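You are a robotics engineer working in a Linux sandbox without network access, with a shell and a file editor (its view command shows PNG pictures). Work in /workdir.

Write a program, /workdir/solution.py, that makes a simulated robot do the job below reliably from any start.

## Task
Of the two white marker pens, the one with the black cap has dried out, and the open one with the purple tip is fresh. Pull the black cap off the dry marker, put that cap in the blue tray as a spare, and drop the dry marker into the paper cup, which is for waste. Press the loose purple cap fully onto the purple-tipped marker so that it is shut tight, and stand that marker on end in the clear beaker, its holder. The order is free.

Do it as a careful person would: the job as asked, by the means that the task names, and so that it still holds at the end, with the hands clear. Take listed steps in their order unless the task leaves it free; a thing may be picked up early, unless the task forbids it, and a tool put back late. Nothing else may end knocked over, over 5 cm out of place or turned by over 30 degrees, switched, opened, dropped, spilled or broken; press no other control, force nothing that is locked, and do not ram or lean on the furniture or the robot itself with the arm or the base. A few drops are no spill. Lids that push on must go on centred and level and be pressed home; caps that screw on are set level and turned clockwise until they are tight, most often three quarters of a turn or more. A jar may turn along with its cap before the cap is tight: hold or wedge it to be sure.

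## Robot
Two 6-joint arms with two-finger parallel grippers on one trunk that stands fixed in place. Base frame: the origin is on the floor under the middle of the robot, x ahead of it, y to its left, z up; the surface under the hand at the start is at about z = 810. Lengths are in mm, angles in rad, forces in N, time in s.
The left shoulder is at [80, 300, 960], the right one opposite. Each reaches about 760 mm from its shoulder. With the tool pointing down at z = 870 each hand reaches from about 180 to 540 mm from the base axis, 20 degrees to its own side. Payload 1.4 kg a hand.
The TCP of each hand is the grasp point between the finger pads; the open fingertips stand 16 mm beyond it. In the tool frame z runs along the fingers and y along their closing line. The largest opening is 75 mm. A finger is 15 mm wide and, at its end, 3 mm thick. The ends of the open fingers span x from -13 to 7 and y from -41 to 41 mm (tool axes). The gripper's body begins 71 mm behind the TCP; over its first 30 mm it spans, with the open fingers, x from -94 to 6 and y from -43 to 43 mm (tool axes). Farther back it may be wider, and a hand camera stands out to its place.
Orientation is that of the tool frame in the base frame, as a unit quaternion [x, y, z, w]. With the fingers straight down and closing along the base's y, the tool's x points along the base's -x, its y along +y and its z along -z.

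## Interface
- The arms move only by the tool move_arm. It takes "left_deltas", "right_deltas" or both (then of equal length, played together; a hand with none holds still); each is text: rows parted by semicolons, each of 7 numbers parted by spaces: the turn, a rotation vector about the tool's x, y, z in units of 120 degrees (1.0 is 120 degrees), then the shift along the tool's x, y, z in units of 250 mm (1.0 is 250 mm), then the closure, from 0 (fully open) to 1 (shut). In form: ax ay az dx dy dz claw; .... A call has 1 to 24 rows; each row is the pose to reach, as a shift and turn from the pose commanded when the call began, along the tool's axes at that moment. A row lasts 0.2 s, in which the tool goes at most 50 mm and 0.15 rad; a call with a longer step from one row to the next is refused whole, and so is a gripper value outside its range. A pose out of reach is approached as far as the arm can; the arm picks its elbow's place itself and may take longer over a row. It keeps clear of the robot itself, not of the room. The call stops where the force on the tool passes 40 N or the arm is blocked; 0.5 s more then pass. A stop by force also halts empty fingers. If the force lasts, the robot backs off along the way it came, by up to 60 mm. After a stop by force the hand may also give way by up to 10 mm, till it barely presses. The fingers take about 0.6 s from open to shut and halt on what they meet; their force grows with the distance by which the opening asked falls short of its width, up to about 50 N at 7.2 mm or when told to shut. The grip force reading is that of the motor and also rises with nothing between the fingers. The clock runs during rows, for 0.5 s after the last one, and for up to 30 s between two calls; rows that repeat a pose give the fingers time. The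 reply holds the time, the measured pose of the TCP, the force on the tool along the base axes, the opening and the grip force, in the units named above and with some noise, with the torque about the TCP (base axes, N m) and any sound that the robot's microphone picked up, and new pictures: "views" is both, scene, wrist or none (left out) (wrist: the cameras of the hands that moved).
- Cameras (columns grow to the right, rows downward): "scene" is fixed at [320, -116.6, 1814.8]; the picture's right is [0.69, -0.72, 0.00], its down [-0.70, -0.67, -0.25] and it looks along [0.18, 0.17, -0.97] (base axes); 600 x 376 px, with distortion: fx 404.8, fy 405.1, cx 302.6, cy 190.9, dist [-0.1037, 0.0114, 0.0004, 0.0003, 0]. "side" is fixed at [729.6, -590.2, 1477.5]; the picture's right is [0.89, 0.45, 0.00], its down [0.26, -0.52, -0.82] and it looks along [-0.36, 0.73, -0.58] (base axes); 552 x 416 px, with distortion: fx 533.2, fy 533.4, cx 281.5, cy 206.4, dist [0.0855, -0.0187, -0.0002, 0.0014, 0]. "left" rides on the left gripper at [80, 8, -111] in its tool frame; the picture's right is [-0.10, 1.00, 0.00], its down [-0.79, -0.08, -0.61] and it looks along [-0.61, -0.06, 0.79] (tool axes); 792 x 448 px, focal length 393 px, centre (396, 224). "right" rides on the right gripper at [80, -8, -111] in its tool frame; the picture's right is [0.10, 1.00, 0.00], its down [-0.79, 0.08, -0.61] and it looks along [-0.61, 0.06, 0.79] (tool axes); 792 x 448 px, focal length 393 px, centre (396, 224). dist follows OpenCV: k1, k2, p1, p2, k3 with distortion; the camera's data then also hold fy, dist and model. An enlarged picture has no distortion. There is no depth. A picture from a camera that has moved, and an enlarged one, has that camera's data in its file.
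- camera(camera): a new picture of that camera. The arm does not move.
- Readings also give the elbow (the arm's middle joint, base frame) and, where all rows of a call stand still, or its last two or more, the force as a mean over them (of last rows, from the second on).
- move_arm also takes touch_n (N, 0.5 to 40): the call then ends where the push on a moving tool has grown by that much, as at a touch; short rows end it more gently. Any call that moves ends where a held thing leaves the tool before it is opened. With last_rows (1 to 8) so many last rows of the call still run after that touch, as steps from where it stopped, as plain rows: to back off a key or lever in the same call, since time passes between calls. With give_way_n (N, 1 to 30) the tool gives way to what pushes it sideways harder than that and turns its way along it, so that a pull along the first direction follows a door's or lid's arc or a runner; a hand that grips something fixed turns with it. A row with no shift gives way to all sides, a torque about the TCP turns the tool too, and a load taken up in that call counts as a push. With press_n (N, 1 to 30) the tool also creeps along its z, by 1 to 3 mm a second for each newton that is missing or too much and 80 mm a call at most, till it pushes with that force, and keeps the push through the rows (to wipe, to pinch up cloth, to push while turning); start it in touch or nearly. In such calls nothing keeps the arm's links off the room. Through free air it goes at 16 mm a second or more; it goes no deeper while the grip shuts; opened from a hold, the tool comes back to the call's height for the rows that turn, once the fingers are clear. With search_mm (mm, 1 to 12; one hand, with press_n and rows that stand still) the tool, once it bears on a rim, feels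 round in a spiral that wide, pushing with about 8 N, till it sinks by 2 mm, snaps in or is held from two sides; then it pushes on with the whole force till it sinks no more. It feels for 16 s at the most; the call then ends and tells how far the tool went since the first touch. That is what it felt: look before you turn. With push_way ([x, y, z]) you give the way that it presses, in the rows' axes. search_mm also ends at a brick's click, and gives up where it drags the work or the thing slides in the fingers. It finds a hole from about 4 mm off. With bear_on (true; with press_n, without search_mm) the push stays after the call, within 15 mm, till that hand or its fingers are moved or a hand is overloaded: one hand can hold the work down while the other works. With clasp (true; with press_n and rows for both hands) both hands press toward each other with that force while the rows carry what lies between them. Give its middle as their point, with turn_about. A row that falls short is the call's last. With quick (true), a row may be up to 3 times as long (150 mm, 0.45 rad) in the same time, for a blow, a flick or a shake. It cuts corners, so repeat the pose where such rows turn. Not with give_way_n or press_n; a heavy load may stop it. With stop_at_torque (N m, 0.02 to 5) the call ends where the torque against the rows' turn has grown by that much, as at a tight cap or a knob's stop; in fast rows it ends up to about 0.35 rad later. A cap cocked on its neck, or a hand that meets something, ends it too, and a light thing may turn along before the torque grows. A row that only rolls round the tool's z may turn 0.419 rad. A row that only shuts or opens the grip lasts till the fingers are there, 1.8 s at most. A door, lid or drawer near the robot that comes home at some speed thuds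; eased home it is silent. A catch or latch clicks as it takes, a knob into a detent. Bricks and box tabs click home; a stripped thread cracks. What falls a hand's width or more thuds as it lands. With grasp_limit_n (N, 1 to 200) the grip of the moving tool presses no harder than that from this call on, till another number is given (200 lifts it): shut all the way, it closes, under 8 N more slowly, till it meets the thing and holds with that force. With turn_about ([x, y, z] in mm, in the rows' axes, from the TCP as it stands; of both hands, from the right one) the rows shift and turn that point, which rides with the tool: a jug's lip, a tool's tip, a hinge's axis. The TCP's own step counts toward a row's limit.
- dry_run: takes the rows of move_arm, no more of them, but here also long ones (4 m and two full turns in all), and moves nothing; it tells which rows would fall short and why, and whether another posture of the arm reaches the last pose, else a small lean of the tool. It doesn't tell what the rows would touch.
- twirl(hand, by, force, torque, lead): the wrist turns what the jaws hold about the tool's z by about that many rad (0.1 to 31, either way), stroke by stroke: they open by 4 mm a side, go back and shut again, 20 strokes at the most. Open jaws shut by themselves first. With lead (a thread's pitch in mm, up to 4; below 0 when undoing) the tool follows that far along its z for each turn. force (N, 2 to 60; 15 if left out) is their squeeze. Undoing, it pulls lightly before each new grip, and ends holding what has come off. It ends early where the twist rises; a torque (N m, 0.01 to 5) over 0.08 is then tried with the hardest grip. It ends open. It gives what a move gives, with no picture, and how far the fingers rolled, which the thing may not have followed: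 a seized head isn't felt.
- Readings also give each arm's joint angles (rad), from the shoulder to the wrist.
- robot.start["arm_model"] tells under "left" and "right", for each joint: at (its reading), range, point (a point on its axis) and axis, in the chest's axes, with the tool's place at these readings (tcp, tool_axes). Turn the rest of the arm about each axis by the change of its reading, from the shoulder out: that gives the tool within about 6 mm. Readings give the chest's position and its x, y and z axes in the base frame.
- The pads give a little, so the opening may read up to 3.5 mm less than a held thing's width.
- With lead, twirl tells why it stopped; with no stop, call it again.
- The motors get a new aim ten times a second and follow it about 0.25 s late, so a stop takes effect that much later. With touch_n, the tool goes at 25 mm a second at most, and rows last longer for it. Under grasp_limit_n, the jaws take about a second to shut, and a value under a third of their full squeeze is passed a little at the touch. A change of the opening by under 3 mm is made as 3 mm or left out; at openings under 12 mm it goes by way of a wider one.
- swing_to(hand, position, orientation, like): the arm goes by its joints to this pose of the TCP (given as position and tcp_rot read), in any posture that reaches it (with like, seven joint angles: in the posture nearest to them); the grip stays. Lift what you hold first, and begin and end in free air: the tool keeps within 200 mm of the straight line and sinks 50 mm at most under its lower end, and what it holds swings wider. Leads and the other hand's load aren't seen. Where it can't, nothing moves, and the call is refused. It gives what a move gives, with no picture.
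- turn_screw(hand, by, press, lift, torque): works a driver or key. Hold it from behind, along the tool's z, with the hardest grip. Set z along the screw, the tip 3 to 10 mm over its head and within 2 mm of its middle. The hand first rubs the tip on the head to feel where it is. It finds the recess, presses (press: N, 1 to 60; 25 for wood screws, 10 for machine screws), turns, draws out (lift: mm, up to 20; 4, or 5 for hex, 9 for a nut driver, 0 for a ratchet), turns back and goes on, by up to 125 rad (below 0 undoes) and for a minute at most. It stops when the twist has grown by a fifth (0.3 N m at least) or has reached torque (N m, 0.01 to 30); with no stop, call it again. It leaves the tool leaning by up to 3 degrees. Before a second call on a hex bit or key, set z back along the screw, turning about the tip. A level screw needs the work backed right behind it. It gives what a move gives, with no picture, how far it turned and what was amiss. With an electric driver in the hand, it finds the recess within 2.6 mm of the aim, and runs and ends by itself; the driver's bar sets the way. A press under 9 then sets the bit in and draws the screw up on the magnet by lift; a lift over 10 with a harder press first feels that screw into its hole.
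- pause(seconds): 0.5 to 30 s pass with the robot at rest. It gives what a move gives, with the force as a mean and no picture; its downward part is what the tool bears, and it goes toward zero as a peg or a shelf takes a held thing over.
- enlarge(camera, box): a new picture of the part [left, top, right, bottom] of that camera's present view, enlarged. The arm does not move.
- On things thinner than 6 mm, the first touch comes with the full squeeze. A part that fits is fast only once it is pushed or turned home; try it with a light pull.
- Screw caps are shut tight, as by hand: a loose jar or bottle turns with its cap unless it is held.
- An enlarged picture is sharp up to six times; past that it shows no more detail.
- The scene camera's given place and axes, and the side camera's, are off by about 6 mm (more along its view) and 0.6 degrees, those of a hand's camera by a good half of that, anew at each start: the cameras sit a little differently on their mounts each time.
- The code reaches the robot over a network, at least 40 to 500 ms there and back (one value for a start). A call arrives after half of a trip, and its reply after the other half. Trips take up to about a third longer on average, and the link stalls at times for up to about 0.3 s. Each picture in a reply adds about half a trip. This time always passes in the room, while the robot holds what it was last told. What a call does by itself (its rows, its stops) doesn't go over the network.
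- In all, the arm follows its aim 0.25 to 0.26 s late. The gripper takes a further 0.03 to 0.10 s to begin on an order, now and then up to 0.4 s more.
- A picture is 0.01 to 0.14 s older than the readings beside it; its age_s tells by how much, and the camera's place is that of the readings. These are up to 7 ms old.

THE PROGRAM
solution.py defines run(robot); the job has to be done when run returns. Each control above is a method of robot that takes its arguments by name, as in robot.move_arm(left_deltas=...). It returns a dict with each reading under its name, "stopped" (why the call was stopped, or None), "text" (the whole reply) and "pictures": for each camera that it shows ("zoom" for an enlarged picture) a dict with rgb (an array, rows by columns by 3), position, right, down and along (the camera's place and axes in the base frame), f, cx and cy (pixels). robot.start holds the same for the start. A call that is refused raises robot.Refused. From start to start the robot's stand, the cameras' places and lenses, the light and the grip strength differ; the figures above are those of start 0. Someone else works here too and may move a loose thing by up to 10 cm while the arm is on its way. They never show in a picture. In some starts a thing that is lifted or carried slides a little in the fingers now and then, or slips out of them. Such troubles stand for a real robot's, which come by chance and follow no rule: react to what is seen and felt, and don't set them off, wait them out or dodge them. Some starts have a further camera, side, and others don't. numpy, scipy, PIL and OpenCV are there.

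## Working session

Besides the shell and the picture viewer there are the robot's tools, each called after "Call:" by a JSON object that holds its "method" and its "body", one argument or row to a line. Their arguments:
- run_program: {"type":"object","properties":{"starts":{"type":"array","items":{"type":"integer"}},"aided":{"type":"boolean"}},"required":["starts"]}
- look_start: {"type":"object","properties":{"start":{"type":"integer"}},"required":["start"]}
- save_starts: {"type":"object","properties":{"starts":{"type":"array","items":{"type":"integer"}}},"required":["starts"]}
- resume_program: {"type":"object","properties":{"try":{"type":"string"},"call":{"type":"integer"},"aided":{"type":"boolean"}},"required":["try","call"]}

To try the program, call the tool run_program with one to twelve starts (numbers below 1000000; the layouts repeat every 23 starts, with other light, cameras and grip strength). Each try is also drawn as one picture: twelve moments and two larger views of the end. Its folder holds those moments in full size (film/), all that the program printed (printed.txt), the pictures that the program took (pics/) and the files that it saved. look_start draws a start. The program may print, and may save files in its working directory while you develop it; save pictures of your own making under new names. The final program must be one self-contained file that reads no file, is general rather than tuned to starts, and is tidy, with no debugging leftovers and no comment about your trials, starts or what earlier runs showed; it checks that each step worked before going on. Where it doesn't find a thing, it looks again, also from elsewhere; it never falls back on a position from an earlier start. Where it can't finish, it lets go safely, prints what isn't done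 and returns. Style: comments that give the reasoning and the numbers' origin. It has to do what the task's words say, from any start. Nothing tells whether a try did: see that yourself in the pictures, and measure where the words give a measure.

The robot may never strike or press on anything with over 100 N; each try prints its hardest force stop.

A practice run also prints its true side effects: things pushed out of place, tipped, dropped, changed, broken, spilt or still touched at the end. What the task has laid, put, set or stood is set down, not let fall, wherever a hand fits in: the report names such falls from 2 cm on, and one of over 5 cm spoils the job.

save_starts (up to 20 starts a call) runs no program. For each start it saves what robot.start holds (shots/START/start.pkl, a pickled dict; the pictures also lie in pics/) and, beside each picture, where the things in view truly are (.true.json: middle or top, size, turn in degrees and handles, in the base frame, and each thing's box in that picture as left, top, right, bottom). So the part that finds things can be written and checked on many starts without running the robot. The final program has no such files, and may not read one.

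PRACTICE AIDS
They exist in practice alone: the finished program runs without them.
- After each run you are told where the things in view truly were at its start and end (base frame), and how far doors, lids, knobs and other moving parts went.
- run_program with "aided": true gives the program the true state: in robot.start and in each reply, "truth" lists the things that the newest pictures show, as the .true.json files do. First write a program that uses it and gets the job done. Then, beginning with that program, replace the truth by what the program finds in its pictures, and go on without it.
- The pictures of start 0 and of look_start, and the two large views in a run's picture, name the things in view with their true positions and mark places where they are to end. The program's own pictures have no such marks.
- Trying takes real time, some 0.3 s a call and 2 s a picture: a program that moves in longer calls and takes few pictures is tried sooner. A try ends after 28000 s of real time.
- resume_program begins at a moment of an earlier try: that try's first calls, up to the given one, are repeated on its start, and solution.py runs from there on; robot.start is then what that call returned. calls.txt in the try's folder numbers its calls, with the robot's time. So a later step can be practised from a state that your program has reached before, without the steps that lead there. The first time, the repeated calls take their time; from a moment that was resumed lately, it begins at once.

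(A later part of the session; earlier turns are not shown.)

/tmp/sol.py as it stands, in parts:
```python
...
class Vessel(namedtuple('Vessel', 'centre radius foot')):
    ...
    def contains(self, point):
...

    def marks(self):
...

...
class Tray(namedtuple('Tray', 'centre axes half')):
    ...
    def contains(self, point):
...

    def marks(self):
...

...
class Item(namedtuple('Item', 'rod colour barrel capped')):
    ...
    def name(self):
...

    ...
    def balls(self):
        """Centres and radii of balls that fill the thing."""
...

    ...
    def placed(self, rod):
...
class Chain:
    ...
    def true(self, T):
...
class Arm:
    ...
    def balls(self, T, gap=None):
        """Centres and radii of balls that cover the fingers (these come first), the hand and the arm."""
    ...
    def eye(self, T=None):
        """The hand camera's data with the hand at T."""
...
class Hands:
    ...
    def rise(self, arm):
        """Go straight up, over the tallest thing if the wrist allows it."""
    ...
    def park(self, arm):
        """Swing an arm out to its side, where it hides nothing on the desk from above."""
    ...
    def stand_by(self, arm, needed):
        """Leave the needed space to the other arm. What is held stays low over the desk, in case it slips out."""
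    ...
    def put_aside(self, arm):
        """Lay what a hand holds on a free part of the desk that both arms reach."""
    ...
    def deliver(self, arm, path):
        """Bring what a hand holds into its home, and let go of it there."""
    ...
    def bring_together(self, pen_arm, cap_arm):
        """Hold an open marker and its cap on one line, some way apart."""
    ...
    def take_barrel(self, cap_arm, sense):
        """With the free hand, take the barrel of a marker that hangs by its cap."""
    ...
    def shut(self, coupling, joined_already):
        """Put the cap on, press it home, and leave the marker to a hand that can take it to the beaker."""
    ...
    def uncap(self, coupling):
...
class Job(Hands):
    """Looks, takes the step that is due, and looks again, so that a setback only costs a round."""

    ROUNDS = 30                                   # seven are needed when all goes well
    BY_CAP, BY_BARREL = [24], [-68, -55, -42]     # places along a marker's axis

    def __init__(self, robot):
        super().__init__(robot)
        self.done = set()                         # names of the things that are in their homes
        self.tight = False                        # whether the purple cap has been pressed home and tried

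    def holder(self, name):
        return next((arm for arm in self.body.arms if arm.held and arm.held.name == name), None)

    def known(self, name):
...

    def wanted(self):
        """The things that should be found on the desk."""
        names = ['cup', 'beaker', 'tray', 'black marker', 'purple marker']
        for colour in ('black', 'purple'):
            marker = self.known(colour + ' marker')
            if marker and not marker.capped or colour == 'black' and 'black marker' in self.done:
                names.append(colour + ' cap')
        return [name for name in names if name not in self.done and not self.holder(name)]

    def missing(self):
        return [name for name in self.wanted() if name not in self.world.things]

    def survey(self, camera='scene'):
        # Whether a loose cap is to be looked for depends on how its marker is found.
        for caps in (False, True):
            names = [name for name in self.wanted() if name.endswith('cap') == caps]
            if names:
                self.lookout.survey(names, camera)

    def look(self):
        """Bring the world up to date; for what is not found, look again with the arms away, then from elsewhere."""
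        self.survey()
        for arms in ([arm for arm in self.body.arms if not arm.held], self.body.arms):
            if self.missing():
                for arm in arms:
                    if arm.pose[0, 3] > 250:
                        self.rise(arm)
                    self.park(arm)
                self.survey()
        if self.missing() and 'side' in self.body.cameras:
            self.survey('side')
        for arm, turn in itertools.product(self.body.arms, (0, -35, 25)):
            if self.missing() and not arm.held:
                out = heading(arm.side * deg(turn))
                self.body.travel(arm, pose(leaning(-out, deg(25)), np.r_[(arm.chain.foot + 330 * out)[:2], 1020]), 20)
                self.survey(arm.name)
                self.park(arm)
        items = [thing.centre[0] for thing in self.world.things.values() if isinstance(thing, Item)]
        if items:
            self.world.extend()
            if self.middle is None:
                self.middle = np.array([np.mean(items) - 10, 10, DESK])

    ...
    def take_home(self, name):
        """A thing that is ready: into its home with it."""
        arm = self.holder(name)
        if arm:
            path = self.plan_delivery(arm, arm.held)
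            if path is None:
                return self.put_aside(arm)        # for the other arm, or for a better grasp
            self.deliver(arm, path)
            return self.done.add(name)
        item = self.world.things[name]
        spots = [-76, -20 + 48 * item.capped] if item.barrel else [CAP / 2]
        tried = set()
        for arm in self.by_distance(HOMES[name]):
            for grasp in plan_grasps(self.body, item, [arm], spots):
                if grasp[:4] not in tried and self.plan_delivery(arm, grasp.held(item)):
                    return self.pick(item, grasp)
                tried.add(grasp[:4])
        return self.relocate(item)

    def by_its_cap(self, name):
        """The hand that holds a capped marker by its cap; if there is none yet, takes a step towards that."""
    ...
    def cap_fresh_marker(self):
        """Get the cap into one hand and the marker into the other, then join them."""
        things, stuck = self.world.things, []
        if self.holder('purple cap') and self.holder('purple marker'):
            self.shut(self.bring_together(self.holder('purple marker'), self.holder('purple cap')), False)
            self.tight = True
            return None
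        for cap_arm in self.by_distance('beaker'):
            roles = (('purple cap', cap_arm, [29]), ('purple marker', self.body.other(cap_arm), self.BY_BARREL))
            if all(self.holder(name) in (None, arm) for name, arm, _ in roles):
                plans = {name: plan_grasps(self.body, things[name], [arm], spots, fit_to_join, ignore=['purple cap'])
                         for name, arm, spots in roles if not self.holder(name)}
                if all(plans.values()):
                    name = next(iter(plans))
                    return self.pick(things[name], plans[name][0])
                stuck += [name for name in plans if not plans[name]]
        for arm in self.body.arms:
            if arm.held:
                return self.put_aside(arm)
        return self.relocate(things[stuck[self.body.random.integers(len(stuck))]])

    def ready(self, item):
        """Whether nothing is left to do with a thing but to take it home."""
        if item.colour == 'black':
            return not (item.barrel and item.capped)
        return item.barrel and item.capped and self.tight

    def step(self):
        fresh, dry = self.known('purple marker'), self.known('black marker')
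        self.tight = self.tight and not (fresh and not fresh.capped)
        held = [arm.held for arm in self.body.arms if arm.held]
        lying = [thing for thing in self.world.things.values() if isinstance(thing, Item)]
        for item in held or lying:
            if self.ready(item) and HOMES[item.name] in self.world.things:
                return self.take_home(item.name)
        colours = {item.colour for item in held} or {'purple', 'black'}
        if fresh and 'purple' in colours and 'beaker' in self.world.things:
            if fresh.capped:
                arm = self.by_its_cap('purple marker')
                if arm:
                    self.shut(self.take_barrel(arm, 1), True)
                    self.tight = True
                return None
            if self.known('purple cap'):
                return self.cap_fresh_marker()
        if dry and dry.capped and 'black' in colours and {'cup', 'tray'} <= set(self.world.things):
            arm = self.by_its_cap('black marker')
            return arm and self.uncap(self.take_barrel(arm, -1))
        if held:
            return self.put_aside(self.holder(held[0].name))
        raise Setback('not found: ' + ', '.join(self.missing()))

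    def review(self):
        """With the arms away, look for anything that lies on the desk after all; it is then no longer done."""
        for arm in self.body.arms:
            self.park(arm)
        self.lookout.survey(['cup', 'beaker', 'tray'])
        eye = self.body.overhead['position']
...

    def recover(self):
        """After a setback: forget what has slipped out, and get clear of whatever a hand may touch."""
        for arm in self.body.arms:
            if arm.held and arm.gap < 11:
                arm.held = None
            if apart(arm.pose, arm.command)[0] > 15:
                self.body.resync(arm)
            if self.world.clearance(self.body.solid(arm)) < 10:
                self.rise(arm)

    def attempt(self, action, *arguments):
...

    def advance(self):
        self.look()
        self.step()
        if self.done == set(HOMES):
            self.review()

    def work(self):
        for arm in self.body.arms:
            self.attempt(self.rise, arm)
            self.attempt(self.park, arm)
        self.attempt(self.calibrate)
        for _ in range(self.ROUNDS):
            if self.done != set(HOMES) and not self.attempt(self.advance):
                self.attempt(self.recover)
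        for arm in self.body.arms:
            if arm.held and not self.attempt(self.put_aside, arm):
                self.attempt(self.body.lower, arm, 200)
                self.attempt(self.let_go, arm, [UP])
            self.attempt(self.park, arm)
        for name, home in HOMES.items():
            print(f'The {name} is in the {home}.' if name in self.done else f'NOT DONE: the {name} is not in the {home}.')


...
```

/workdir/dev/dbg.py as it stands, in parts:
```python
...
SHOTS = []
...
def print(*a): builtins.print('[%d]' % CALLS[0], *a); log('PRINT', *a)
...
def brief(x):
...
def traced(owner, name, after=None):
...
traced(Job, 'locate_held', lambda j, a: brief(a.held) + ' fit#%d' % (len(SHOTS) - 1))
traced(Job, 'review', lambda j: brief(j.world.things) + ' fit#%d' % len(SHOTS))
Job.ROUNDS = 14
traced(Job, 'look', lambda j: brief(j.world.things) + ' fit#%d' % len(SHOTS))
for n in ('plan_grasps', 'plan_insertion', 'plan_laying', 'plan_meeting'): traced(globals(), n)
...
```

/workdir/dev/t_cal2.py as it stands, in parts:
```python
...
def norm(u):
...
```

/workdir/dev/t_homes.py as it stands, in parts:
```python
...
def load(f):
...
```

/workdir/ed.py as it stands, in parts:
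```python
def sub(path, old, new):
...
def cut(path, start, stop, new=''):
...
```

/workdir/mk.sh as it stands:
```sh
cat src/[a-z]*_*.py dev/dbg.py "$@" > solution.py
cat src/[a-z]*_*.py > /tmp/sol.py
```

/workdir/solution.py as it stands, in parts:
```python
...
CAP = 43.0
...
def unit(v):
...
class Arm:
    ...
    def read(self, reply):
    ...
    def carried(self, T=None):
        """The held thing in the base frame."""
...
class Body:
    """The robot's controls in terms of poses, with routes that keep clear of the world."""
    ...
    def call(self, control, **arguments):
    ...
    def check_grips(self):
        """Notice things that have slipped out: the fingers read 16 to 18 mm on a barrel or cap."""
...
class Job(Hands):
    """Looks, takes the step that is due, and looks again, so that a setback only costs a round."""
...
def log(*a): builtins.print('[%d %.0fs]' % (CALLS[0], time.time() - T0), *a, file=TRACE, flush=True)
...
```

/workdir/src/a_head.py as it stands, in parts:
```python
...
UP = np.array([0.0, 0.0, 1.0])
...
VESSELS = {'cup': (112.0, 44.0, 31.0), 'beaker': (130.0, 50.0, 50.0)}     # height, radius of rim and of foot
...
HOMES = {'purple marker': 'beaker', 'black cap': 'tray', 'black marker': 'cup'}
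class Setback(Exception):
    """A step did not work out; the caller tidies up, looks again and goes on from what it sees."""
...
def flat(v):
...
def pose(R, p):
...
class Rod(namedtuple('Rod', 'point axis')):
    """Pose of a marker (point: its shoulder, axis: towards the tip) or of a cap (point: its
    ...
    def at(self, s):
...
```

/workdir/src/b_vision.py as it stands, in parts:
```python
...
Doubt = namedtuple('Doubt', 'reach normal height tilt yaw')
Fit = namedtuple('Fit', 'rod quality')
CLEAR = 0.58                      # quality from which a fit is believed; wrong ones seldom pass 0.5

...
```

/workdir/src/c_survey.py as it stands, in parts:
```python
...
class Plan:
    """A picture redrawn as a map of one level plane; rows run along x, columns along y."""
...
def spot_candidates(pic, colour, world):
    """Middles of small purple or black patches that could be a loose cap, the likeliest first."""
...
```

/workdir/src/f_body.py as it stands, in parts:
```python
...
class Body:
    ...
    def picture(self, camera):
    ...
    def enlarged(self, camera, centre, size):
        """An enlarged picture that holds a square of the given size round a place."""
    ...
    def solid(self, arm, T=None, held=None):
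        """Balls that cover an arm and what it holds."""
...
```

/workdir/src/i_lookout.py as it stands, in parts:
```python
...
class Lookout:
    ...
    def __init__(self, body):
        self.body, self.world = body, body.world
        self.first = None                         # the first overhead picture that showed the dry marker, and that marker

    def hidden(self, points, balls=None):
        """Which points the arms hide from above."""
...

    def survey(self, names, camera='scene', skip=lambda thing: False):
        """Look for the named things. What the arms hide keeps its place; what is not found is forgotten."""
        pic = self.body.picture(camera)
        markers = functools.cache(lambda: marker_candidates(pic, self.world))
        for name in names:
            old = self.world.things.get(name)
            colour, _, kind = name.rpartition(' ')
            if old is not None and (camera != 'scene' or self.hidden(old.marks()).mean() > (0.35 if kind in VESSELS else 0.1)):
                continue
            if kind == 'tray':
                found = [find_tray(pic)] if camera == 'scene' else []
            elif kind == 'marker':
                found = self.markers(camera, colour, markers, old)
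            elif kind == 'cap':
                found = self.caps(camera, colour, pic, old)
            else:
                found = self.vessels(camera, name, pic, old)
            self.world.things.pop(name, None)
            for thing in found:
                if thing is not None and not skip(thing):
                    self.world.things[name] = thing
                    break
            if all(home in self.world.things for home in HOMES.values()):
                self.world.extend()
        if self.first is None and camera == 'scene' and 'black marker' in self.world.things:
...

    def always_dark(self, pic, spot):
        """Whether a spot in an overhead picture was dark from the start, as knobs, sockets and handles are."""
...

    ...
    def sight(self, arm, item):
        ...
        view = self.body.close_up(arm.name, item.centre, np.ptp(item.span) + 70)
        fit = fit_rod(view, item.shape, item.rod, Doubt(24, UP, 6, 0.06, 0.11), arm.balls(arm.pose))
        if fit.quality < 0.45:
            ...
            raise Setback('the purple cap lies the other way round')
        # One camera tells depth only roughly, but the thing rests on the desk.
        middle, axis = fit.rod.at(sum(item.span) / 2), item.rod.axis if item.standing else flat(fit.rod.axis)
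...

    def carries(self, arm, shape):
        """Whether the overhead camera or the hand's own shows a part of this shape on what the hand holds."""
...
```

View /workdir/v/m.png

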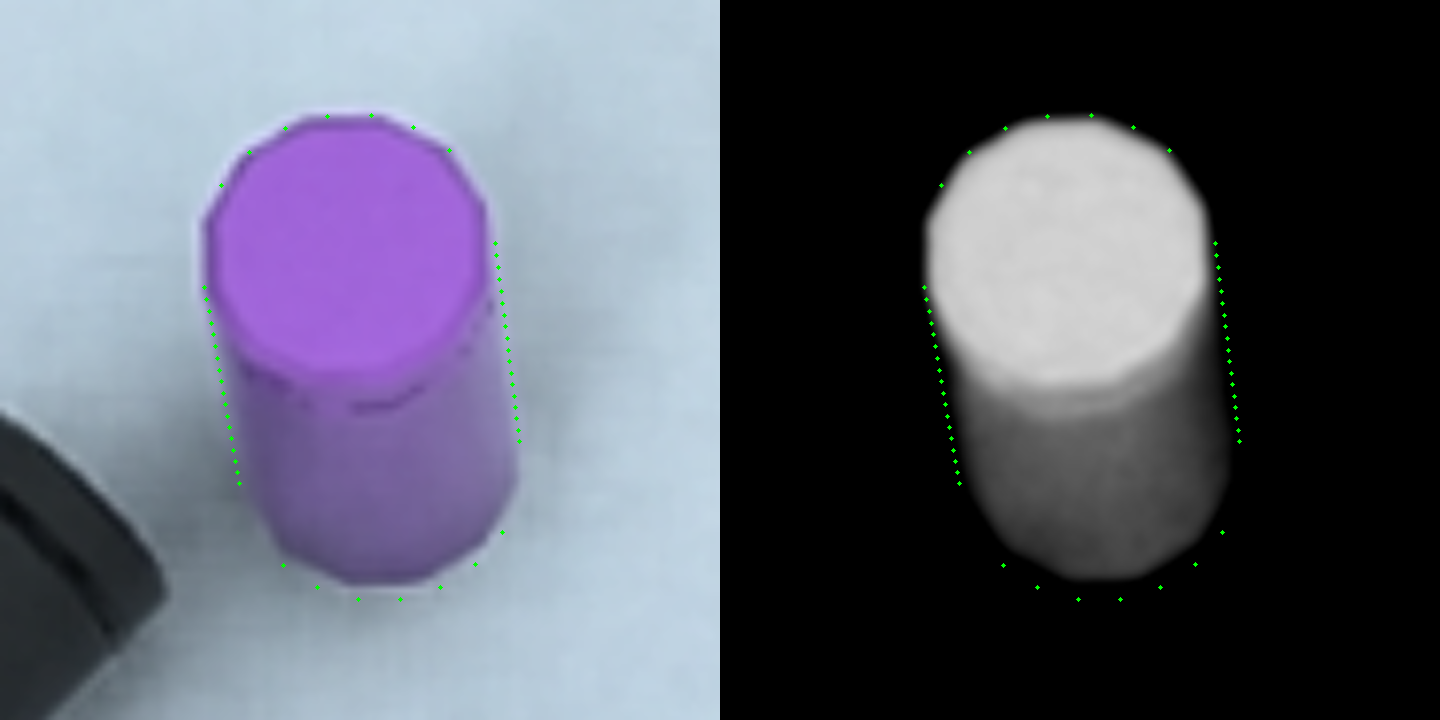

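```bash
cd /workdir && python - <<'EOF'
from ed import *
sub('b', "CLEAR = 0.58                      # quality from which a fit is believed; wrong ones seldom pass 0.5",
         "CLEAR = 0.6                       # quality from which a fit is believed; wrong ones stay near 0.5 or under")
# --- lookout
sub('i', """        self.first = None                         # the first overhead picture that showed the dry marker, and that marker
""", """        self.first = None                         # the first overhead picture that showed the dry marker, and that marker
        self.bare = {}                            # by vessel: the edges within its rim when it was first seen, empty
""")
sub('i', "    def survey(self, names, camera='scene', skip=lambda thing: False):", "    def survey(self, names, camera='scene'):")
sub('i', """                if thing is not None and not skip(thing):
                    self.world.things[name] = thing
                    break
""", """                if thing is not None and not self.within_home(name, thing, pic['position']):
                    self.world.things[name] = thing
                    break
            if name in VESSELS and name in self.world.things and name not in self.bare and camera == 'scene':
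                self.bare[name] = self.edges_within(self.world.things[name])
""")
sub('i', '''    def always_dark(self, pic, spot):''', '''    def within_home(self, name, item, eye):
        """Whether a thing that seems to lie on the desk is in its container, or shows through its opening."""
        home = self.world.things.get(HOMES.get(name))
        if home is None:
            return False
        at_rim = item.centre + (eye - item.centre) * (home.centre[2] - item.centre[2]) / (eye[2] - item.centre[2])
        return home.contains(item.centre) or home.contains(at_rim)

    def edges_within(self, vessel):
        """The area of clear edges within a vessel's rim, in mm2; a marker that stands in it adds 250 or more."""
        centre = vessel.centre
        plan = Plan(self.body.enlarged('scene', centre, 170), centre[2], 1.0, centre[:2] - 50, centre[:2] + 50)
        inside = np.linalg.norm(plan.places - centre, axis=-1) < vessel.radius - 6
        return int((ndimage.gaussian_gradient_magnitude(plan.maps['white'], 1.0)[inside] > 0.04).sum())

    def occupied(self, name):
        """Whether the overhead camera shows something new in a container."""
        home = self.world.things.get(name)
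        if home is None:
            return False
        if name == 'tray':
            pic = self.body.picture('scene')
            return any(home.contains(spot) and not self.hidden(spot[None])[0] and not self.always_dark(pic, spot)
                       for spot in spot_candidates(pic, 'black', self.world))
        return not self.hidden(home.marks()).any() and self.edges_within(home) > self.bare.get(name, 0) + 130

    def always_dark(self, pic, spot):''')
sub('i', "Doubt(24, UP, 6, 0.06, 0.11), arm.balls(arm.pose))", "Doubt(24, UP, 5, 0.06, 0.11), arm.balls(arm.pose))")
cut('i', "        # One camera tells depth only roughly, but the thing rests on the desk.", "    def carries(", '''        # The thing rests on the desk; a height or a tilt in the fit is the hand's own error.
        middle, axis = fit.rod.at(sum(item.span) / 2), item.rod.axis if item.standing else flat(fit.rod.axis)
        return item.placed(Rod(np.r_[middle[:2], item.centre[2]] - sum(item.span) / 2 * axis, axis))

''')
# --- job
cut('j', "    ROUNDS = 30 ", "    def holder(", '''    ROUNDS = 30                                   # nine are needed when all goes well
    BY_CAP, BY_BARREL = [24], [-68, -55, -42]     # places along a marker's axis

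    def __init__(self, robot):
        super().__init__(robot)
        self.ready = set()                        # names of the things that only have to be taken home
        self.done = set()                         # of those that have been seen there
        self.searches = 0                         # rounds in which nothing was found to work on

''')
cut('j', "    def wanted(self):", "    def missing(", '''    def wanted(self):
        """The things that should be found on the desk."""
        names = ['cup', 'beaker', 'tray', 'black marker', 'purple marker']
        for colour in ('black', 'purple'):
            marker = self.known(colour + ' marker')
            if marker and not marker.capped or colour + ' cap' in self.ready:
                names.append(colour + ' cap')
        return [name for name in names if name not in self.done and not self.holder(name)]

''')
cut('j', "    def survey(self, camera='scene'):", "        if self.missing() and 'side'", '''    def survey(self, camera='scene'):
        # Whether a loose cap is to be looked for depends on how its marker is found.
        for caps in (False, True):
            names = [name for name in self.wanted() if name.endswith('cap') == caps]
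            if names:
                self.lookout.survey(names, camera)
        self.done |= {name for name in self.missing() if name in self.ready and self.lookout.occupied(HOMES[name])}

    def look(self):
        """Bring the world up to date; for what is not found, look again with the arms moved, then from elsewhere."""
        self.survey()
        for loaded in (False, True):
            arms = [arm for arm in self.body.arms if bool(arm.held) == loaded]
            if arms and self.missing():
                for arm in arms:
                    if not loaded and arm.pose[0, 3] > 250:
                        self.rise(arm)
                    self.stand_by(arm, self.body.solid(arm))
                self.survey()
''')
sub('j', """            self.deliver(arm, path)
            return self.done.add(name)
""", """            self.deliver(arm, path)
            return self.park(arm)
""")
sub('j', """            self.shut(self.bring_together(self.holder('purple marker'), self.holder('purple cap')), False)
            self.tight = True
            return None
""", """            self.shut(self.bring_together(self.holder('purple marker'), self.holder('purple cap')), False)
            return self.ready.add('purple marker')
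""")
cut('j', "    def ready(self, item):", "    def recover(", '''    def step(self):
        fresh, dry = self.known('purple marker'), self.known('black marker')
        if fresh and not fresh.capped:
            self.ready.discard('purple marker')
        if dry and not dry.capped:
            self.ready |= {'black marker', 'black cap'}
        held = [arm.held for arm in self.body.arms if arm.held]
        lying = [thing for thing in self.world.things.values() if isinstance(thing, Item)]
        for item in held or lying:
            if item.name in self.ready and HOMES[item.name] in self.world.things:
                return self.take_home(item.name)
        colours = {item.colour for item in held} or {'purple', 'black'}
        if fresh and 'purple' in colours and 'beaker' in self.world.things:
            if fresh.capped:
                arm = self.by_its_cap('purple marker')
                if arm:
                    self.shut(self.take_barrel(arm, 1), True)
                    self.ready.add('purple marker')
                return None
            if self.known('purple cap'):
                return self.cap_fresh_marker()
        if dry and dry.capped and 'black' in colours and {'cup', 'tray'} <= set(self.world.things):
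            arm = self.by_its_cap('black marker')
            return arm and self.uncap(self.take_barrel(arm, -1))
        if held:
            return self.put_aside(self.holder(held[0].name))
        self.searches += 1
        raise Setback('not found: ' + ', '.join(self.missing()))

''')
cut('j', "    def advance(self):", "    def work(", '''    def advance(self):
        self.look()
        if self.done == set(HOMES):               # see that it all still holds, now that the hands are clear
            self.done.clear()
            self.look()
        if self.done != set(HOMES):
            self.step()

''')
sub('j', "            if self.done != set(HOMES) and not self.attempt(self.advance):", "            if self.done != set(HOMES) and self.searches < 2 and not self.attempt(self.advance):")
sub('j', "f'NOT DONE: the {name} is not in the {home}.'", "f'NOT DONE: the {name} is not seen in the {home}.'")
sub('dev/dbg.py', "traced(Job, 'review', lambda j: brief(j.world.things) + ' fit#%d' % len(SHOTS))\n", "traced(Lookout, 'edges_within'); traced(Lookout, 'occupied')\n")
sub('dev/dbg.py', "Job.ROUNDS = 14\n", "Job.ROUNDS = 16\n")
EOF
grep -n "tight\|review" src/*.py; python - <<'EOF'
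import json
print([ (t['name'], t['centre'], t.get('yaw'), t.get('tilt')) for t in json.load(open('/workdir/shots/0/pics/000_scene.true.json'))['things'] if 'marker' in t['name']])
EOF
cat mk.sh; tail -30 dev/exp14.py
```

```text
[('marker', [470.0, 161.0, 819.0], 0.0, 90), ('marker', [500.0, -89.0, 819.0], 0.0, 90), ('marker cap', [470.0, 108.0, 819.0], 0.0, 90), ('marker cap', [460.0, 70.0, 831.0], 0.0, 0)]
cat src/[a-z]*_*.py dev/dbg.py "$@" > solution.py
cat src/[a-z]*_*.py > /tmp/sol.py
def run(robot):
    """Calibrate, then go on taking views as a hold-out."""
    prepare(robot); j = Job(robot); b = j.body
    for arm in b.arms: j.rise(arm); j.park(arm)
    j.look()
    cal = Calibration(b)
    Calibration.SEARCH = (60, 40, 25, 20, 20, 20, 20, 20, 20, 20)
    for arm in b.arms:
        j.attempt(cal.examine, arm); j.park(arm)
    log('places', cal.unpack(cal.unknowns)[2])
    log('misses', np.linalg.norm(cal.misses(cal.unknowns), axis=1))
    pickle.dump(dict(start={k: v for k, v in robot.start.items() if k != 'truth'}, views=[(a and a.name, *r) for a, *r in cal.views], things=[(type(t).__name__, tuple(tuple(x) if isinstance(x, Rod) else x for x in t)) for t in cal.things]), open('cal.pkl', 'wb'))
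```

```bash
cd /workdir && python - <<'EOF'
from ed import *
sub('j', "        if dry and not dry.capped:\n", "        if dry and not dry.capped or self.holder('black cap'):\n")
EOF
cat > dev/truth.py <<'EOF'

def true_items(body):
    TRUTH['t'] = None
    body.call('camera', camera='scene')
    t = TRUTH['t'] or []
    t = t['things'] if isinstance(t, dict) else t
    return [(x['name'], np.array(x['centre'], float), x.get('yaw'), x.get('tilt')) for x in t if 'marker' in x['name']]
def tell(body, tag):
    items = true_items(body)
    for arm in body.arms:
        if arm.held and items:
            it = arm.carried(); c = it.rod.at(-31.5 if it.barrel else CAP / 2)
            n, p, yaw, tilt = min([x for x in items if (x[0] == 'marker') == it.barrel] or items, key=lambda x: np.linalg.norm(x[1] - c))
            R = arm.pose[:3, :3]
            s = '   TRUE %s %s %s: off(tool) %s tilt believed %.0f true %s' % (tag, arm.name, it.name, ((p - c) @ R).round(1), np.degrees(math.acos(min(1, abs(it.rod.axis[2])))), tilt)
            if it.barrel and it.capped:
                q = min([x[1] for x in items if x[0] == 'marker cap'] or [p + 1], key=lambda q: np.linalg.norm(q - it.rod.at(CAP / 2)))
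                s += ' cap off %s len %.1f axis true %s believed %s' % (((q - it.rod.at(CAP / 2)) @ R).round(1), np.linalg.norm(q - p), (unit(q - p) @ R).round(2), arm.held.rod.axis.round(2))
            log(s)
    if not any(a.held for a in body.arms) or tag == 'slip': log('   TRUE', tag, [(n[6:], p.round().tolist(), y, t) for n, p, y, t in items])
def after(name, before=False):
    f = getattr(Job, name)
    def g(self, *a, **k):
        if before: tell(self.body, 'before ' + name)
        r = f(self, *a, **k); tell(self.body, name); return r
    setattr(Job, name, g)
after('pick'); after('locate_held', True); after('deliver'); after('shut'); after('uncap'); after('put_aside')
EOF
cat > dev/chaos.py <<'EOF'

CH = {}
_play = Body.play
def _play2(self, paths):
    rng = CH.setdefault('rng', np.random.default_rng(int(self.cameras['scene']['rgb'].sum())))
    arm, path = next(iter(paths.items()))
    if len(paths) == 1 and arm.held and len(path) > 9 and CH.get('in_travel') and CH.get('n', 0) < 3 and CH.get(arm.held.name, 0) < 2 and rng.random() < 0.35:
        k = int(rng.integers(2, len(path) - 1)); CH['n'] = CH.get('n', 0) + 1; CH[arm.held.name] = CH.get(arm.held.name, 0) + 1
        _play(self, {arm: path[:k]})
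        print('CHAOS drop', brief(arm.held.name), arm.held.capped, arm.carried().centre.round(), arm.carried().rod.axis.round(1))
        for opening in (45, 45, 0):
            arm.opening = opening; _play(self, {arm: [arm.command] * 3})
        log('   gap', arm.gap); tell(self, 'slip'); self.check_grips()
        return _play(self, {arm: path[k:]})
    return _play(self, paths)
Body.play = _play2
_travel = Body.travel
def _travel2(self, *a, **k):
    CH['in_travel'] = 1
    try: return _travel(self, *a, **k)
    finally: CH['in_travel'] = 0
Body.travel = _travel2
Job.ROUNDS = 24
EOF
sh mk.sh dev/truth.py && python -c "import sys; sys.path.insert(0,'/workdir'); import ast; ast.parse(open('solution.py').read())"
```

```text
(no output)
```

Call:
{"method": "run_program", "body": {
  "starts": [4,12,35],
  "aided": true
}}

```text
start 4: the program ran to its end; ended at 472 s after 319 calls; force stops 0; side effects: none; picture: runs/023_start4/film.png
truly, at the start (base frame, mm): marker middle [420.0, 111.0, 819.0], turned 0.0 degrees; paper cup middle [570.0, 60.0, 866.0], turned 0.0 degrees; marker middle [450.0, -139.0, 819.0], turned 0.0 degrees; beaker middle [510.0, -220.0, 875.0], turned 0.0 degrees; parts tray middle [500.0, 380.0, 845.0], turned 90.0 degrees; first desk left drawer middle [492.0, 320.0, 691.0], slid to 0.0 (shut 0.0, open 320.0); first desk right drawer middle [492.0, -280.0, 691.0], slid to 0.0 (shut 0.0, open 320.0); experiment module middle [540.0, -440.0, 860.0], turned 0.0 degrees; marker cap middle [420.0, 58.0, 819.0], turned 0.0 degrees; marker cap middle [410.0, 20.0, 831.0], turned 0.0 degrees; first power console voltage knob middle [701.0, 280.0, 925.0], turned to -0.0 degrees (shut 0.0, open 228.0); first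 power console direct voltage knob middle [701.0, -330.0, 930.0], turned to 0.0 degrees (shut 0.0, open 240.0); first power console direct current switch middle [705.0, -230.0, 910.0], turned to -7.0 degrees (shut -7.0, open 7.0); first power console start button middle [705.0, 472.0, 890.0], slid to -0.0 (shut 0.0, open 3.0)
truly, at the end (base frame, mm): marker middle [537.0, 105.0, 872.0], turned -38.0 degrees; paper cup middle [551.0, 114.0, 866.0], turned 2.0 degrees; marker middle [507.0, -226.0, 873.0], turned 75.0 degrees; beaker middle [510.0, -220.0, 875.0], turned 0.0 degrees; parts tray middle [499.0, 380.0, 845.0], turned 90.0 degrees; marker cap middle [509.0, 385.0, 823.0], turned 0.0 degrees; experiment module middle [540.0, -440.0, 860.0], turned 0.0 degrees; fuse holder middle [409.0, -397.0, 680.0], turned -90.0 degrees; marker cap middle [507.0, -226.0, 926.0], turned 11.0 degrees
truly, parts that move: first desk left drawer slides from 0 (shut) to 320 (open) mm: 0 at the start, 0 to 0 on the way, 0 at the end; first desk right drawer slides from 0 (shut) to 320 (open) mm: 0 at the start, 0 to 0 on the way, 0 at the end; first power console voltage knob turns from 0 (shut) to 228 (open) degrees: -0 at the start, -0 to -0 on the way, -0 at the end; first power console direct voltage knob turns from 0 (shut) to 240 (open) degrees: 0 at the start, 0 to 0 on the way, 0 at the end; first power console direct current switch turns from -7 (shut) to 7 (open) degrees: -7 at the start, -7 to -7 on the way, -7 at the end; first power console start button slides from 0 (shut) to 3 (open) mm: -0 at the start, -0 to -0 on the way, -0 at the end; first reverse contactor plunger slides from 0 (shut) to 5 (open) mm: -0 at the start, -0 to -0 on the way, -0 at the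 end; first contactor module stop button slides from 0 (shut) to 3 (open) mm: -0 at the start, -0 to -0 on the way, -0 at the end
[319] The purple marker is in the beaker.
[319] The black cap is in the tray.
[319] The black marker is in the cup.

start 12: the program ran to its end; ended at 495 s after 348 calls; force stops 0; side effects: none; picture: runs/023_start12/film.png
truly, at the start (base frame, mm): marker middle [470.0, 161.0, 819.0], turned 0.0 degrees; paper cup middle [620.0, 110.0, 866.0], turned 0.0 degrees; marker middle [500.0, -89.0, 819.0], turned 0.0 degrees; beaker middle [560.0, -170.0, 875.0], turned 0.0 degrees; parts tray middle [550.0, 430.0, 845.0], turned 90.0 degrees; experiment module middle [590.0, -390.0, 860.0], turned 0.0 degrees; marker cap middle [470.0, 108.0, 819.0], turned 0.0 degrees; marker cap middle [460.0, 70.0, 831.0], turned 0.0 degrees; first desk left drawer middle [542.0, 370.0, 691.0], slid to 0.0 (shut 0.0, open 320.0); first desk right drawer middle [542.0, -230.0, 691.0], slid to 0.0 (shut 0.0, open 320.0); first power console voltage knob middle [751.0, 330.0, 925.0], turned to -0.0 degrees (shut 0.0, open 228.0); first power console direct voltage knob middle [751.0, -280.0, 930.0], turned to 0.0 degrees (shut 0.0, open 240.0); first power console direct current switch middle [755.0, -180.0, 910.0], turned to -7.0 degrees (shut -7.0, open 7.0); first power console start button middle [755.0, 522.0, 890.0], slid to -0.0 (shut 0.0, open 3.0)
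truly, at the end (base frame, mm): marker middle [618.0, 108.0, 867.0], turned -29.0 degrees; paper cup middle [620.0, 110.0, 866.0], turned 0.0 degrees; marker middle [552.0, -171.0, 873.0], turned -58.0 degrees; beaker middle [560.0, -170.0, 875.0], turned 0.0 degrees; marker cap middle [528.0, 426.0, 823.0], turned 90.0 degrees; parts tray middle [550.0, 430.0, 845.0], turned 90.0 degrees; fuse holder middle [459.0, -347.0, 680.0], turned -90.0 degrees
truly, parts that move: first desk left drawer slides from 0 (shut) to 320 (open) mm: 0 at the start, 0 to 0 on the way, 0 at the end; first desk right drawer slides from 0 (shut) to 320 (open) mm: 0 at the start, 0 to 0 on the way, 0 at the end; first power console voltage knob turns from 0 (shut) to 228 (open) degrees: -0 at the start, -0 to -0 on the way, -0 at the end; first power console direct voltage knob turns from 0 (shut) to 240 (open) degrees: 0 at the start, 0 to 0 on the way, 0 at the end; first power console direct current switch turns from -7 (shut) to 7 (open) degrees: -7 at the start, -7 to -7 on the way, -7 at the end; first power console start button slides from 0 (shut) to 3 (open) mm: -0 at the start, -0 to -0 on the way, -0 at the end; first contactor module stop button slides from 0 (shut) to 3 (open) mm: -0 at the start, -0 to -0 on the way, -0 at the end; first reverse contactor plunger slides from 0 (shut) to 5 (open) mm: -0 at the start, -0 to -0 on the way, -0 at the end
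[212] Setback: the black marker slipped out of the fingers
[222] Setback: the black marker is no longer where it was
[348] The purple marker is in the beaker.
[348] The black cap is in the tray.
[348] The black marker is in the cup.

start 35: the program ran to its end; ended at 511 s after 311 calls; force stops 0; side effects: none; picture: runs/023_start35/film.png
truly, at the start (base frame, mm): marker middle [470.0, 161.0, 819.0], turned 0.0 degrees; paper cup middle [620.0, 110.0, 866.0], turned 0.0 degrees; marker middle [500.0, -89.0, 819.0], turned 0.0 degrees; beaker middle [560.0, -170.0, 875.0], turned 0.0 degrees; parts tray middle [550.0, 430.0, 845.0], turned 90.0 degrees; experiment module middle [590.0, -390.0, 860.0], turned 0.0 degrees; marker cap middle [470.0, 108.0, 819.0], turned 0.0 degrees; marker cap middle [460.0, 70.0, 831.0], turned 0.0 degrees; first desk left drawer middle [542.0, 370.0, 691.0], slid to 0.0 (shut 0.0, open 320.0); first desk right drawer middle [542.0, -230.0, 691.0], slid to 0.0 (shut 0.0, open 320.0); first power console voltage knob middle [751.0, 330.0, 925.0], turned to -0.0 degrees (shut 0.0, open 228.0); first power console direct voltage knob middle [751.0, -280.0, 930.0], turned to 0.0 degrees (shut 0.0, open 240.0); first power console direct current switch middle [755.0, -180.0, 910.0], turned to -7.0 degrees (shut -7.0, open 7.0); first power console start button middle [755.0, 522.0, 890.0], slid to -0.0 (shut 0.0, open 3.0)
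truly, at the end (base frame, mm): marker middle [617.0, 110.0, 867.0], turned -35.0 degrees; paper cup middle [620.0, 111.0, 866.0], turned 2.0 degrees; marker middle [557.0, -173.0, 873.0], turned 23.0 degrees; beaker middle [560.0, -170.0, 875.0], turned 0.0 degrees; marker cap middle [524.0, 430.0, 823.0], turned -90.0 degrees; parts tray middle [550.0, 430.0, 845.0], turned 90.0 degrees
truly, parts that move: first desk left drawer slides from 0 (shut) to 320 (open) mm: 0 at the start, 0 to 0 on the way, 0 at the end; first desk right drawer slides from 0 (shut) to 320 (open) mm: 0 at the start, 0 to 0 on the way, 0 at the end; first power console voltage knob turns from 0 (shut) to 228 (open) degrees: -0 at the start, -0 to -0 on the way, -0 at the end; first power console direct voltage knob turns from 0 (shut) to 240 (open) degrees: 0 at the start, 0 to 0 on the way, 0 at the end; first power console direct current switch turns from -7 (shut) to 7 (open) degrees: -7 at the start, -7 to -7 on the way, -7 at the end; first power console start button slides from 0 (shut) to 3 (open) mm: -0 at the start, -0 to -0 on the way, -0 at the end; first reverse contactor plunger slides from 0 (shut) to 5 (open) mm: -0 at the start, -0 to -0 on the way, -0 at the end; first contactor module stop button slides from 0 (shut) to 3 (open) mm: -0 at the start, -0 to -0 on the way, -0 at the end
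[311] The purple marker is in the beaker.
[311] The black cap is in the tray.
[311] The black marker is in the cup.
```

```bash
cd /workdir && for s in 4 12 35; do echo == $s; grep "TRUE\|edges_within\|occupied\|locate_held.*->\|PRINT\|sight " runs/023_start$s/trace.txt | sed 's/ [0-9]*s\]/]/; s/  */ /g; s/-> None//' | cut -c1-230; done
```

```text
== 4
[7] edges_within [571. 49. 922.] -> 93 
[9] edges_within [ 513. -234. 940.] -> 86 
[64] sight right purple cap [411.1 18.5 810. ] [-0. 0. 1.] -> purple cap [410.7 26.7 810. ] [-0. 0. 1.] fit#36
[68] sight right purple cap [410.7 26.7 810. ] [-0. 0. 1.] -> purple cap [410.4 25.8 810. ] [-0. 0. 1.] fit#37
[75] TRUE pick right purple cap: off(tool) [ 4.5 -0.7 -4.9] tilt believed 1 true 1
[89] sight left purple marker [ 450.3 -171.2 819. ] [-0. -1. -0.] -> purple marker [ 444.2 -183.1 819. ] [-0.01 -1. 0. ] fit#39
[97] sight left purple marker [ 444.2 -183.1 819. ] [-0.01 -1. 0. ] -> purple marker [ 445.3 -182.9 819. ] [-0.01 -1. 0. ] fit#40
[106] TRUE pick left purple marker: off(tool) [13. 1.7 -0.7] tilt believed 89 true 91
[106] TRUE pick right purple cap: off(tool) [ 1.9 2.9 -5.6] tilt believed 0 true 0
[164] TRUE shut right purple marker: off(tool) [-1.3 -4.6 -0.1] tilt believed 88 true 88 cap off [-0.9 -4.2 -0.2] len 52.9 axis true [-0.47 0.01 -0.88] believed [-0.48 -0. -0.88]
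[173] TRUE before locate_held right purple marker: off(tool) [ 0.6 3.2 -4.5] tilt believed 15 true 14 cap off [ 0.1 3. -3.9] len 52.7 axis true [-0.49 -0.01 -0.87] believed [-0.48 -0. -0.88]
[174] /locate_held  purple marker+ [12.3 1.2 33.2] [-0.48 -0. -0.88] fit#47
[175] TRUE locate_held right purple marker: off(tool) [ 0.6 3.2 -4.5] tilt believed 15 true 14 cap off [ 0.1 3. -3.9] len 52.7 axis true [-0.49 -0.01 -0.87] believed [-0.48 -0. -0.88]
[190] TRUE deliver [('', [420.0, 111.0, 819.0], 0.0, 90), ('', [507.0, -226.0, 873.0], 75.0, 0), (' cap', [508.0, -225.0, 926.0], 11.0, 0), (' cap', [420.0, 58.0, 819.0], 0.0, 90)]
[199] edges_within [ 510. -221. 940.] -> 377 
[199] occupied beaker -> True 
[207] sight left black marker+ [421.4 78.4 818.9] [-0. -1. 0.] -> black marker+ [416.1 74. 818.9] [-0.01 -1. 0. ] fit#51
[209] sight left black marker+ [416.1 74. 818.9] [-0.01 -1. 0. ] -> black marker+ [416.3 73.7 818.9] [-0.02 -1. 0. ] fit#52
[216] TRUE pick left black marker: off(tool) [4.5 2.3 6. ] tilt believed 89 true 91 cap off [5.4 2.4 6.7] len 52.0 axis true [-1. 0. 0.01] believed [-1. 0. 0.]
[237] TRUE uncap left black cap: off(tool) [6.6 0.8 3.5] tilt believed 83 true 97
[237] TRUE uncap right black marker: off(tool) [ 1.7 -1.5 0.4] tilt believed 75 true 106
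[253] TRUE deliver right black marker: off(tool) [ 1.8 -1.6 0.4] tilt believed 75 true 106
[263] occupied tray -> True 
[267] TRUE before locate_held right black marker: off(tool) [1.3 2.7 1.7] tilt believed 0 true 179
[268] /locate_held  black marker [59.8 0. 38.3] [0.87 0. 0.5 ] fit#58
[269] TRUE locate_held right black marker: off(tool) [1.3 2.7 1.7] tilt believed 0 true 179
[289] TRUE deliver [('', [537.0, 105.0, 872.0], -38.0, 163), ('', [507.0, -226.0, 873.0], 75.0, 0), (' cap', [509.0, 385.0, 823.0], 0.0, 90), (' cap', [507.0, -226.0, 926.0], 11.0, 0)]
[301] edges_within [552. 113. 922.] -> 339 
[301] occupied cup -> True 
[317] edges_within [552. 113. 922.] -> 338 
[317] occupied cup -> True 
[318] edges_within [ 510. -221. 940.] -> 378 
[318] occupied beaker -> True 
[319] occupied tray -> True 
[319] PRINT The purple marker is in the beaker.
[319] PRINT The black cap is in the tray.
[319] PRINT The black marker is in the cup.
== 12
[7] edges_within [620. 95. 922.] -> 96 
[10] edges_within [ 561. -187. 940.] -> 137 
[66] sight right purple cap [459.5 70. 810. ] [-0. 0. 1.] -> purple cap [459.1 77.1 810. ] [-0. 0. 1.] fit#35
[69] sight right purple cap [459.1 77.1 810. ] [-0. 0. 1.] -> purple cap [458.9 76.4 810. ] [-0. 0. 1.] fit#36
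[73] TRUE pick right purple cap: off(tool) [ 4.3 -2.2 -3.3] tilt believed 2 true 2
[85] sight left purple marker [ 498.5 -120.9 819. ] [-0.01 -1. 0. ] -> purple marker [ 495.6 -126.8 819. ] [-0.01 -1. 0. ] fit#37
[87] sight left purple marker [ 495.6 -126.8 819. ] [-0.01 -1. 0. ] -> purple marker [ 495.8 -126.9 819. ] [-0.01 -1. 0. ] fit#38
[97] TRUE pick left purple marker: off(tool) [ 5.1 1.7 -2.7] tilt believed 89 true 91
[97] TRUE pick right purple cap: off(tool) [ 2.3 0.1 -4.6] tilt believed 1 true 0
[152] TRUE shut right purple marker: off(tool) [ 2.1 -2.7 -7.6] tilt believed 72 true 71 cap off [ 1.1 -2.1 -5.8] len 51.9 axis true [-0.49 0.01 -0.87] believed [-0.46 -0. -0.89]
[160] TRUE before locate_held right purple marker: off(tool) [ 3.5 -0.7 -9.7] tilt believed 15 true 13 cap off [ 1.1 -0.5 -8.7] len 53.2 axis true [-0.5 0. -0.87] believed [-0.46 -0. -0.89]
[161] /locate_held  purple marker+ [13.2 1.2 38. ] [-0.46 -0. -0.89] fit#45
[162] TRUE locate_held right purple marker: off(tool) [ 3.5 -0.7 -9.7] tilt believed 15 true 13 cap off [ 1.1 -0.5 -8.7] len 53.2 axis true [-0.5 0. -0.87] believed [-0.46 -0. -0.89]
[178] TRUE deliver [('', [470.0, 161.0, 819.0], 0.0, 90), ('', [551.0, -171.0, 873.0], -58.0, 1), (' cap', [551.0, -171.0, 926.0], -43.0, 1), (' cap', [470.0, 108.0, 819.0], 0.0, 90)]
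[187] edges_within [ 559. -171. 940.] -> 413 
[187] occupied beaker -> True 
[194] sight left black marker+ [470.2 129.7 819. ] [-0. -1. 0.] -> black marker+ [467.3 126.8 818.9] [-0.01 -1. 0. ] fit#50
[200] sight left black marker+ [467.3 126.8 818.9] [-0.01 -1. 0. ] -> black marker+ [468. 127.7 818.9] [-0.01 -1. 0. ] fit#51
[212] PRINT Setback: the black marker slipped out of the fingers
[221] sight left black marker+ [ 338. -214.8 819. ] [ 0. 1. -0.] !! the black marker is no longer where it was
[222] PRINT Setback: the black marker is no longer where it was
[233] sight left black marker+ [462.4 129.7 819. ] [-0.01 -1. 0. ] -> black marker+ [461.6 130.3 819. ] [-0. -1. 0.] fit#55
[238] sight left black marker+ [461.6 130.3 819. ] [-0. -1. 0.] -> black marker+ [460.9 129.9 819. ] [-0. -1. 0.] fit#56
[249] TRUE pick left black marker: off(tool) [-1.2 0.4 0. ] tilt believed 89 true 91 cap off [-1.2 0.6 -0.6] len 53.0 axis true [-1. 0. -0.01] believed [-1. 0. 0.]
[273] TRUE uncap left black cap: off(tool) [ 0.5 0.6 -1.6] tilt believed 82 true 97
[273] TRUE uncap right black marker: off(tool) [ 1.8 -1.4 4.3] tilt believed 73 true 107
[288] TRUE deliver right black marker: off(tool) [ 2. -1.4 4.2] tilt believed 73 true 107
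[295] occupied tray -> True 
[299] TRUE before locate_held right black marker: off(tool) [ 2.6 -3.2 5. ] tilt believed 30 true 151
[300] /locate_held  black marker [59.8 0. 38.3] [0.87 0. 0.5 ] fit#61
[301] TRUE locate_held right black marker: off(tool) [ 2.6 -3.2 5. ] tilt believed 30 true 151
[319] TRUE deliver [('', [618.0, 108.0, 867.0], -29.0, 150), ('', [552.0, -171.0, 873.0], -58.0, 0), (' cap', [553.0, -171.0, 926.0], -43.0, 0), (' cap', [528.0, 426.0, 823.0], 90.0, 90)]
[331] edges_within [620. 110. 922.] -> 317 
[331] occupied cup -> True 
[346] edges_within [620. 110. 922.] -> 313 
[346] occupied cup -> True 
[347] edges_within [ 559. -171. 940.] -> 416 
[347] occupied beaker -> True 
[348] occupied tray -> True 
[348] PRINT The purple marker is in the beaker.
[348] PRINT The black cap is in the tray.
[348] PRINT The black marker is in the cup.
== 35
[8] edges_within [604. 91. 922.] -> 287 
[10] edges_within [ 545. -193. 940.] -> 230 
[65] sight right purple cap [456.9 69.7 810. ] [-0. 0. 1.] -> purple cap [459.1 76.2 810. ] [-0. 0. 1.] fit#36
[73] sight right purple cap [459.1 76.2 810. ] [-0. 0. 1.] -> purple cap [458.9 75.6 810. ] [-0. 0. 1.] fit#37
[79] TRUE pick right purple cap: off(tool) [ 2.4 -1.7 -2.3] tilt believed 2 true 2
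[90] sight left purple marker [ 497.8 -120.8 819. ] [ 0.01 -1. 0. ] -> purple marker [ 493.7 -130.2 819. ] [-0.01 -1. 0. ] fit#38
[94] sight left purple marker [ 493.7 -130.2 819. ] [-0.01 -1. 0. ] -> purple marker [ 493. -130.1 819. ] [-0.01 -1. 0. ] fit#39
[105] TRUE pick left purple marker: off(tool) [11.1 3.6 -2.5] tilt believed 90 true 91
[105] TRUE pick right purple cap: off(tool) [-0.3 0.2 -4.8] tilt believed 1 true 0
[160] TRUE shut right purple marker: off(tool) [-0. -2.7 0.4] tilt believed 89 true 88 cap off [ 1.1 -1.6 -0.1] len 52.9 axis true [-0.47 0.02 -0.88] believed [-0.49 -0. -0.87]
[170] TRUE before locate_held right purple marker: off(tool) [ 0.7 1. -3.6] tilt believed 15 true 14 cap off [ 0.5 1.5 -3.2] len 52.7 axis true [-0.5 0.01 -0.87] believed [-0.49 -0. -0.87]
[171] /locate_held  purple marker+ [12. 0.4 33.1] [-0.49 -0. -0.87] fit#46
[172] TRUE locate_held right purple marker: off(tool) [ 0.7 1. -3.6] tilt believed 15 true 14 cap off [ 0.5 1.5 -3.2] len 52.7 axis true [-0.5 0.01 -0.87] believed [-0.49 -0. -0.87]
[186] TRUE deliver [('', [470.0, 161.0, 819.0], 0.0, 90), ('', [557.0, -173.0, 873.0], 23.0, 0), (' cap', [557.0, -173.0, 926.0], -13.0, 0), (' cap', [470.0, 108.0, 819.0], 0.0, 90)]
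[195] edges_within [ 559. -171. 940.] -> 511 
[195] occupied beaker -> True 
[202] sight left black marker+ [466.5 129.5 819. ] [ 0. -1. -0.] -> black marker+ [465.2 124.7 819. ] [-0.01 -1. 0. ] fit#50
[205] sight left black marker+ [465.2 124.7 819. ] [-0.01 -1. 0. ] -> black marker+ [465.5 125. 819. ] [-0.01 -1. 0. ] fit#51
[214] TRUE pick left black marker: off(tool) [6.1 2.2 1.3] tilt believed 89 true 91 cap off [6.1 1.9 1.5] len 53.0 axis true [-0.98 -0. 0.18] believed [-0.98 0. 0.17]
[236] TRUE uncap left black cap: off(tool) [ 4.1 -0.4 0.6] tilt believed 87 true 87
[236] TRUE uncap right black marker: off(tool) [ 1. -1.8 2.5] tilt believed 79 true 102
[253] TRUE deliver right black marker: off(tool) [ 1. -1.8 2.5] tilt believed 79 true 102
[264] TRUE before locate_held right black marker: off(tool) [ 0.7 -2.9 4.6] tilt believed 15 true 167
[265] /locate_held  black marker [59.8 0. 38.3] [0.87 0. 0.5 ] fit#56
[266] TRUE locate_held right black marker: off(tool) [ 0.7 -2.9 4.6] tilt believed 15 true 167
[279] TRUE deliver [('', [617.0, 110.0, 867.0], -35.0, 150), ('', [557.0, -173.0, 873.0], 23.0, 0), (' cap', [557.0, -173.0, 926.0], -13.0, 0), (' cap', [524.0, 430.0, 823.0], -90.0, 90)]
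[294] edges_within [618. 112. 922.] -> 833 
[294] occupied cup -> True 
[295] occupied tray -> True 
[309] edges_within [618. 112. 922.] -> 832 
[309] occupied cup -> True 
[310] edges_within [ 559. -171. 940.] -> 509 
[310] occupied beaker -> True 
[311] occupied tray -> True 
[311] PRINT The purple marker is in the beaker.
[311] PRINT The black cap is in the tray.
[311] PRINT The black marker is in the cup.
```

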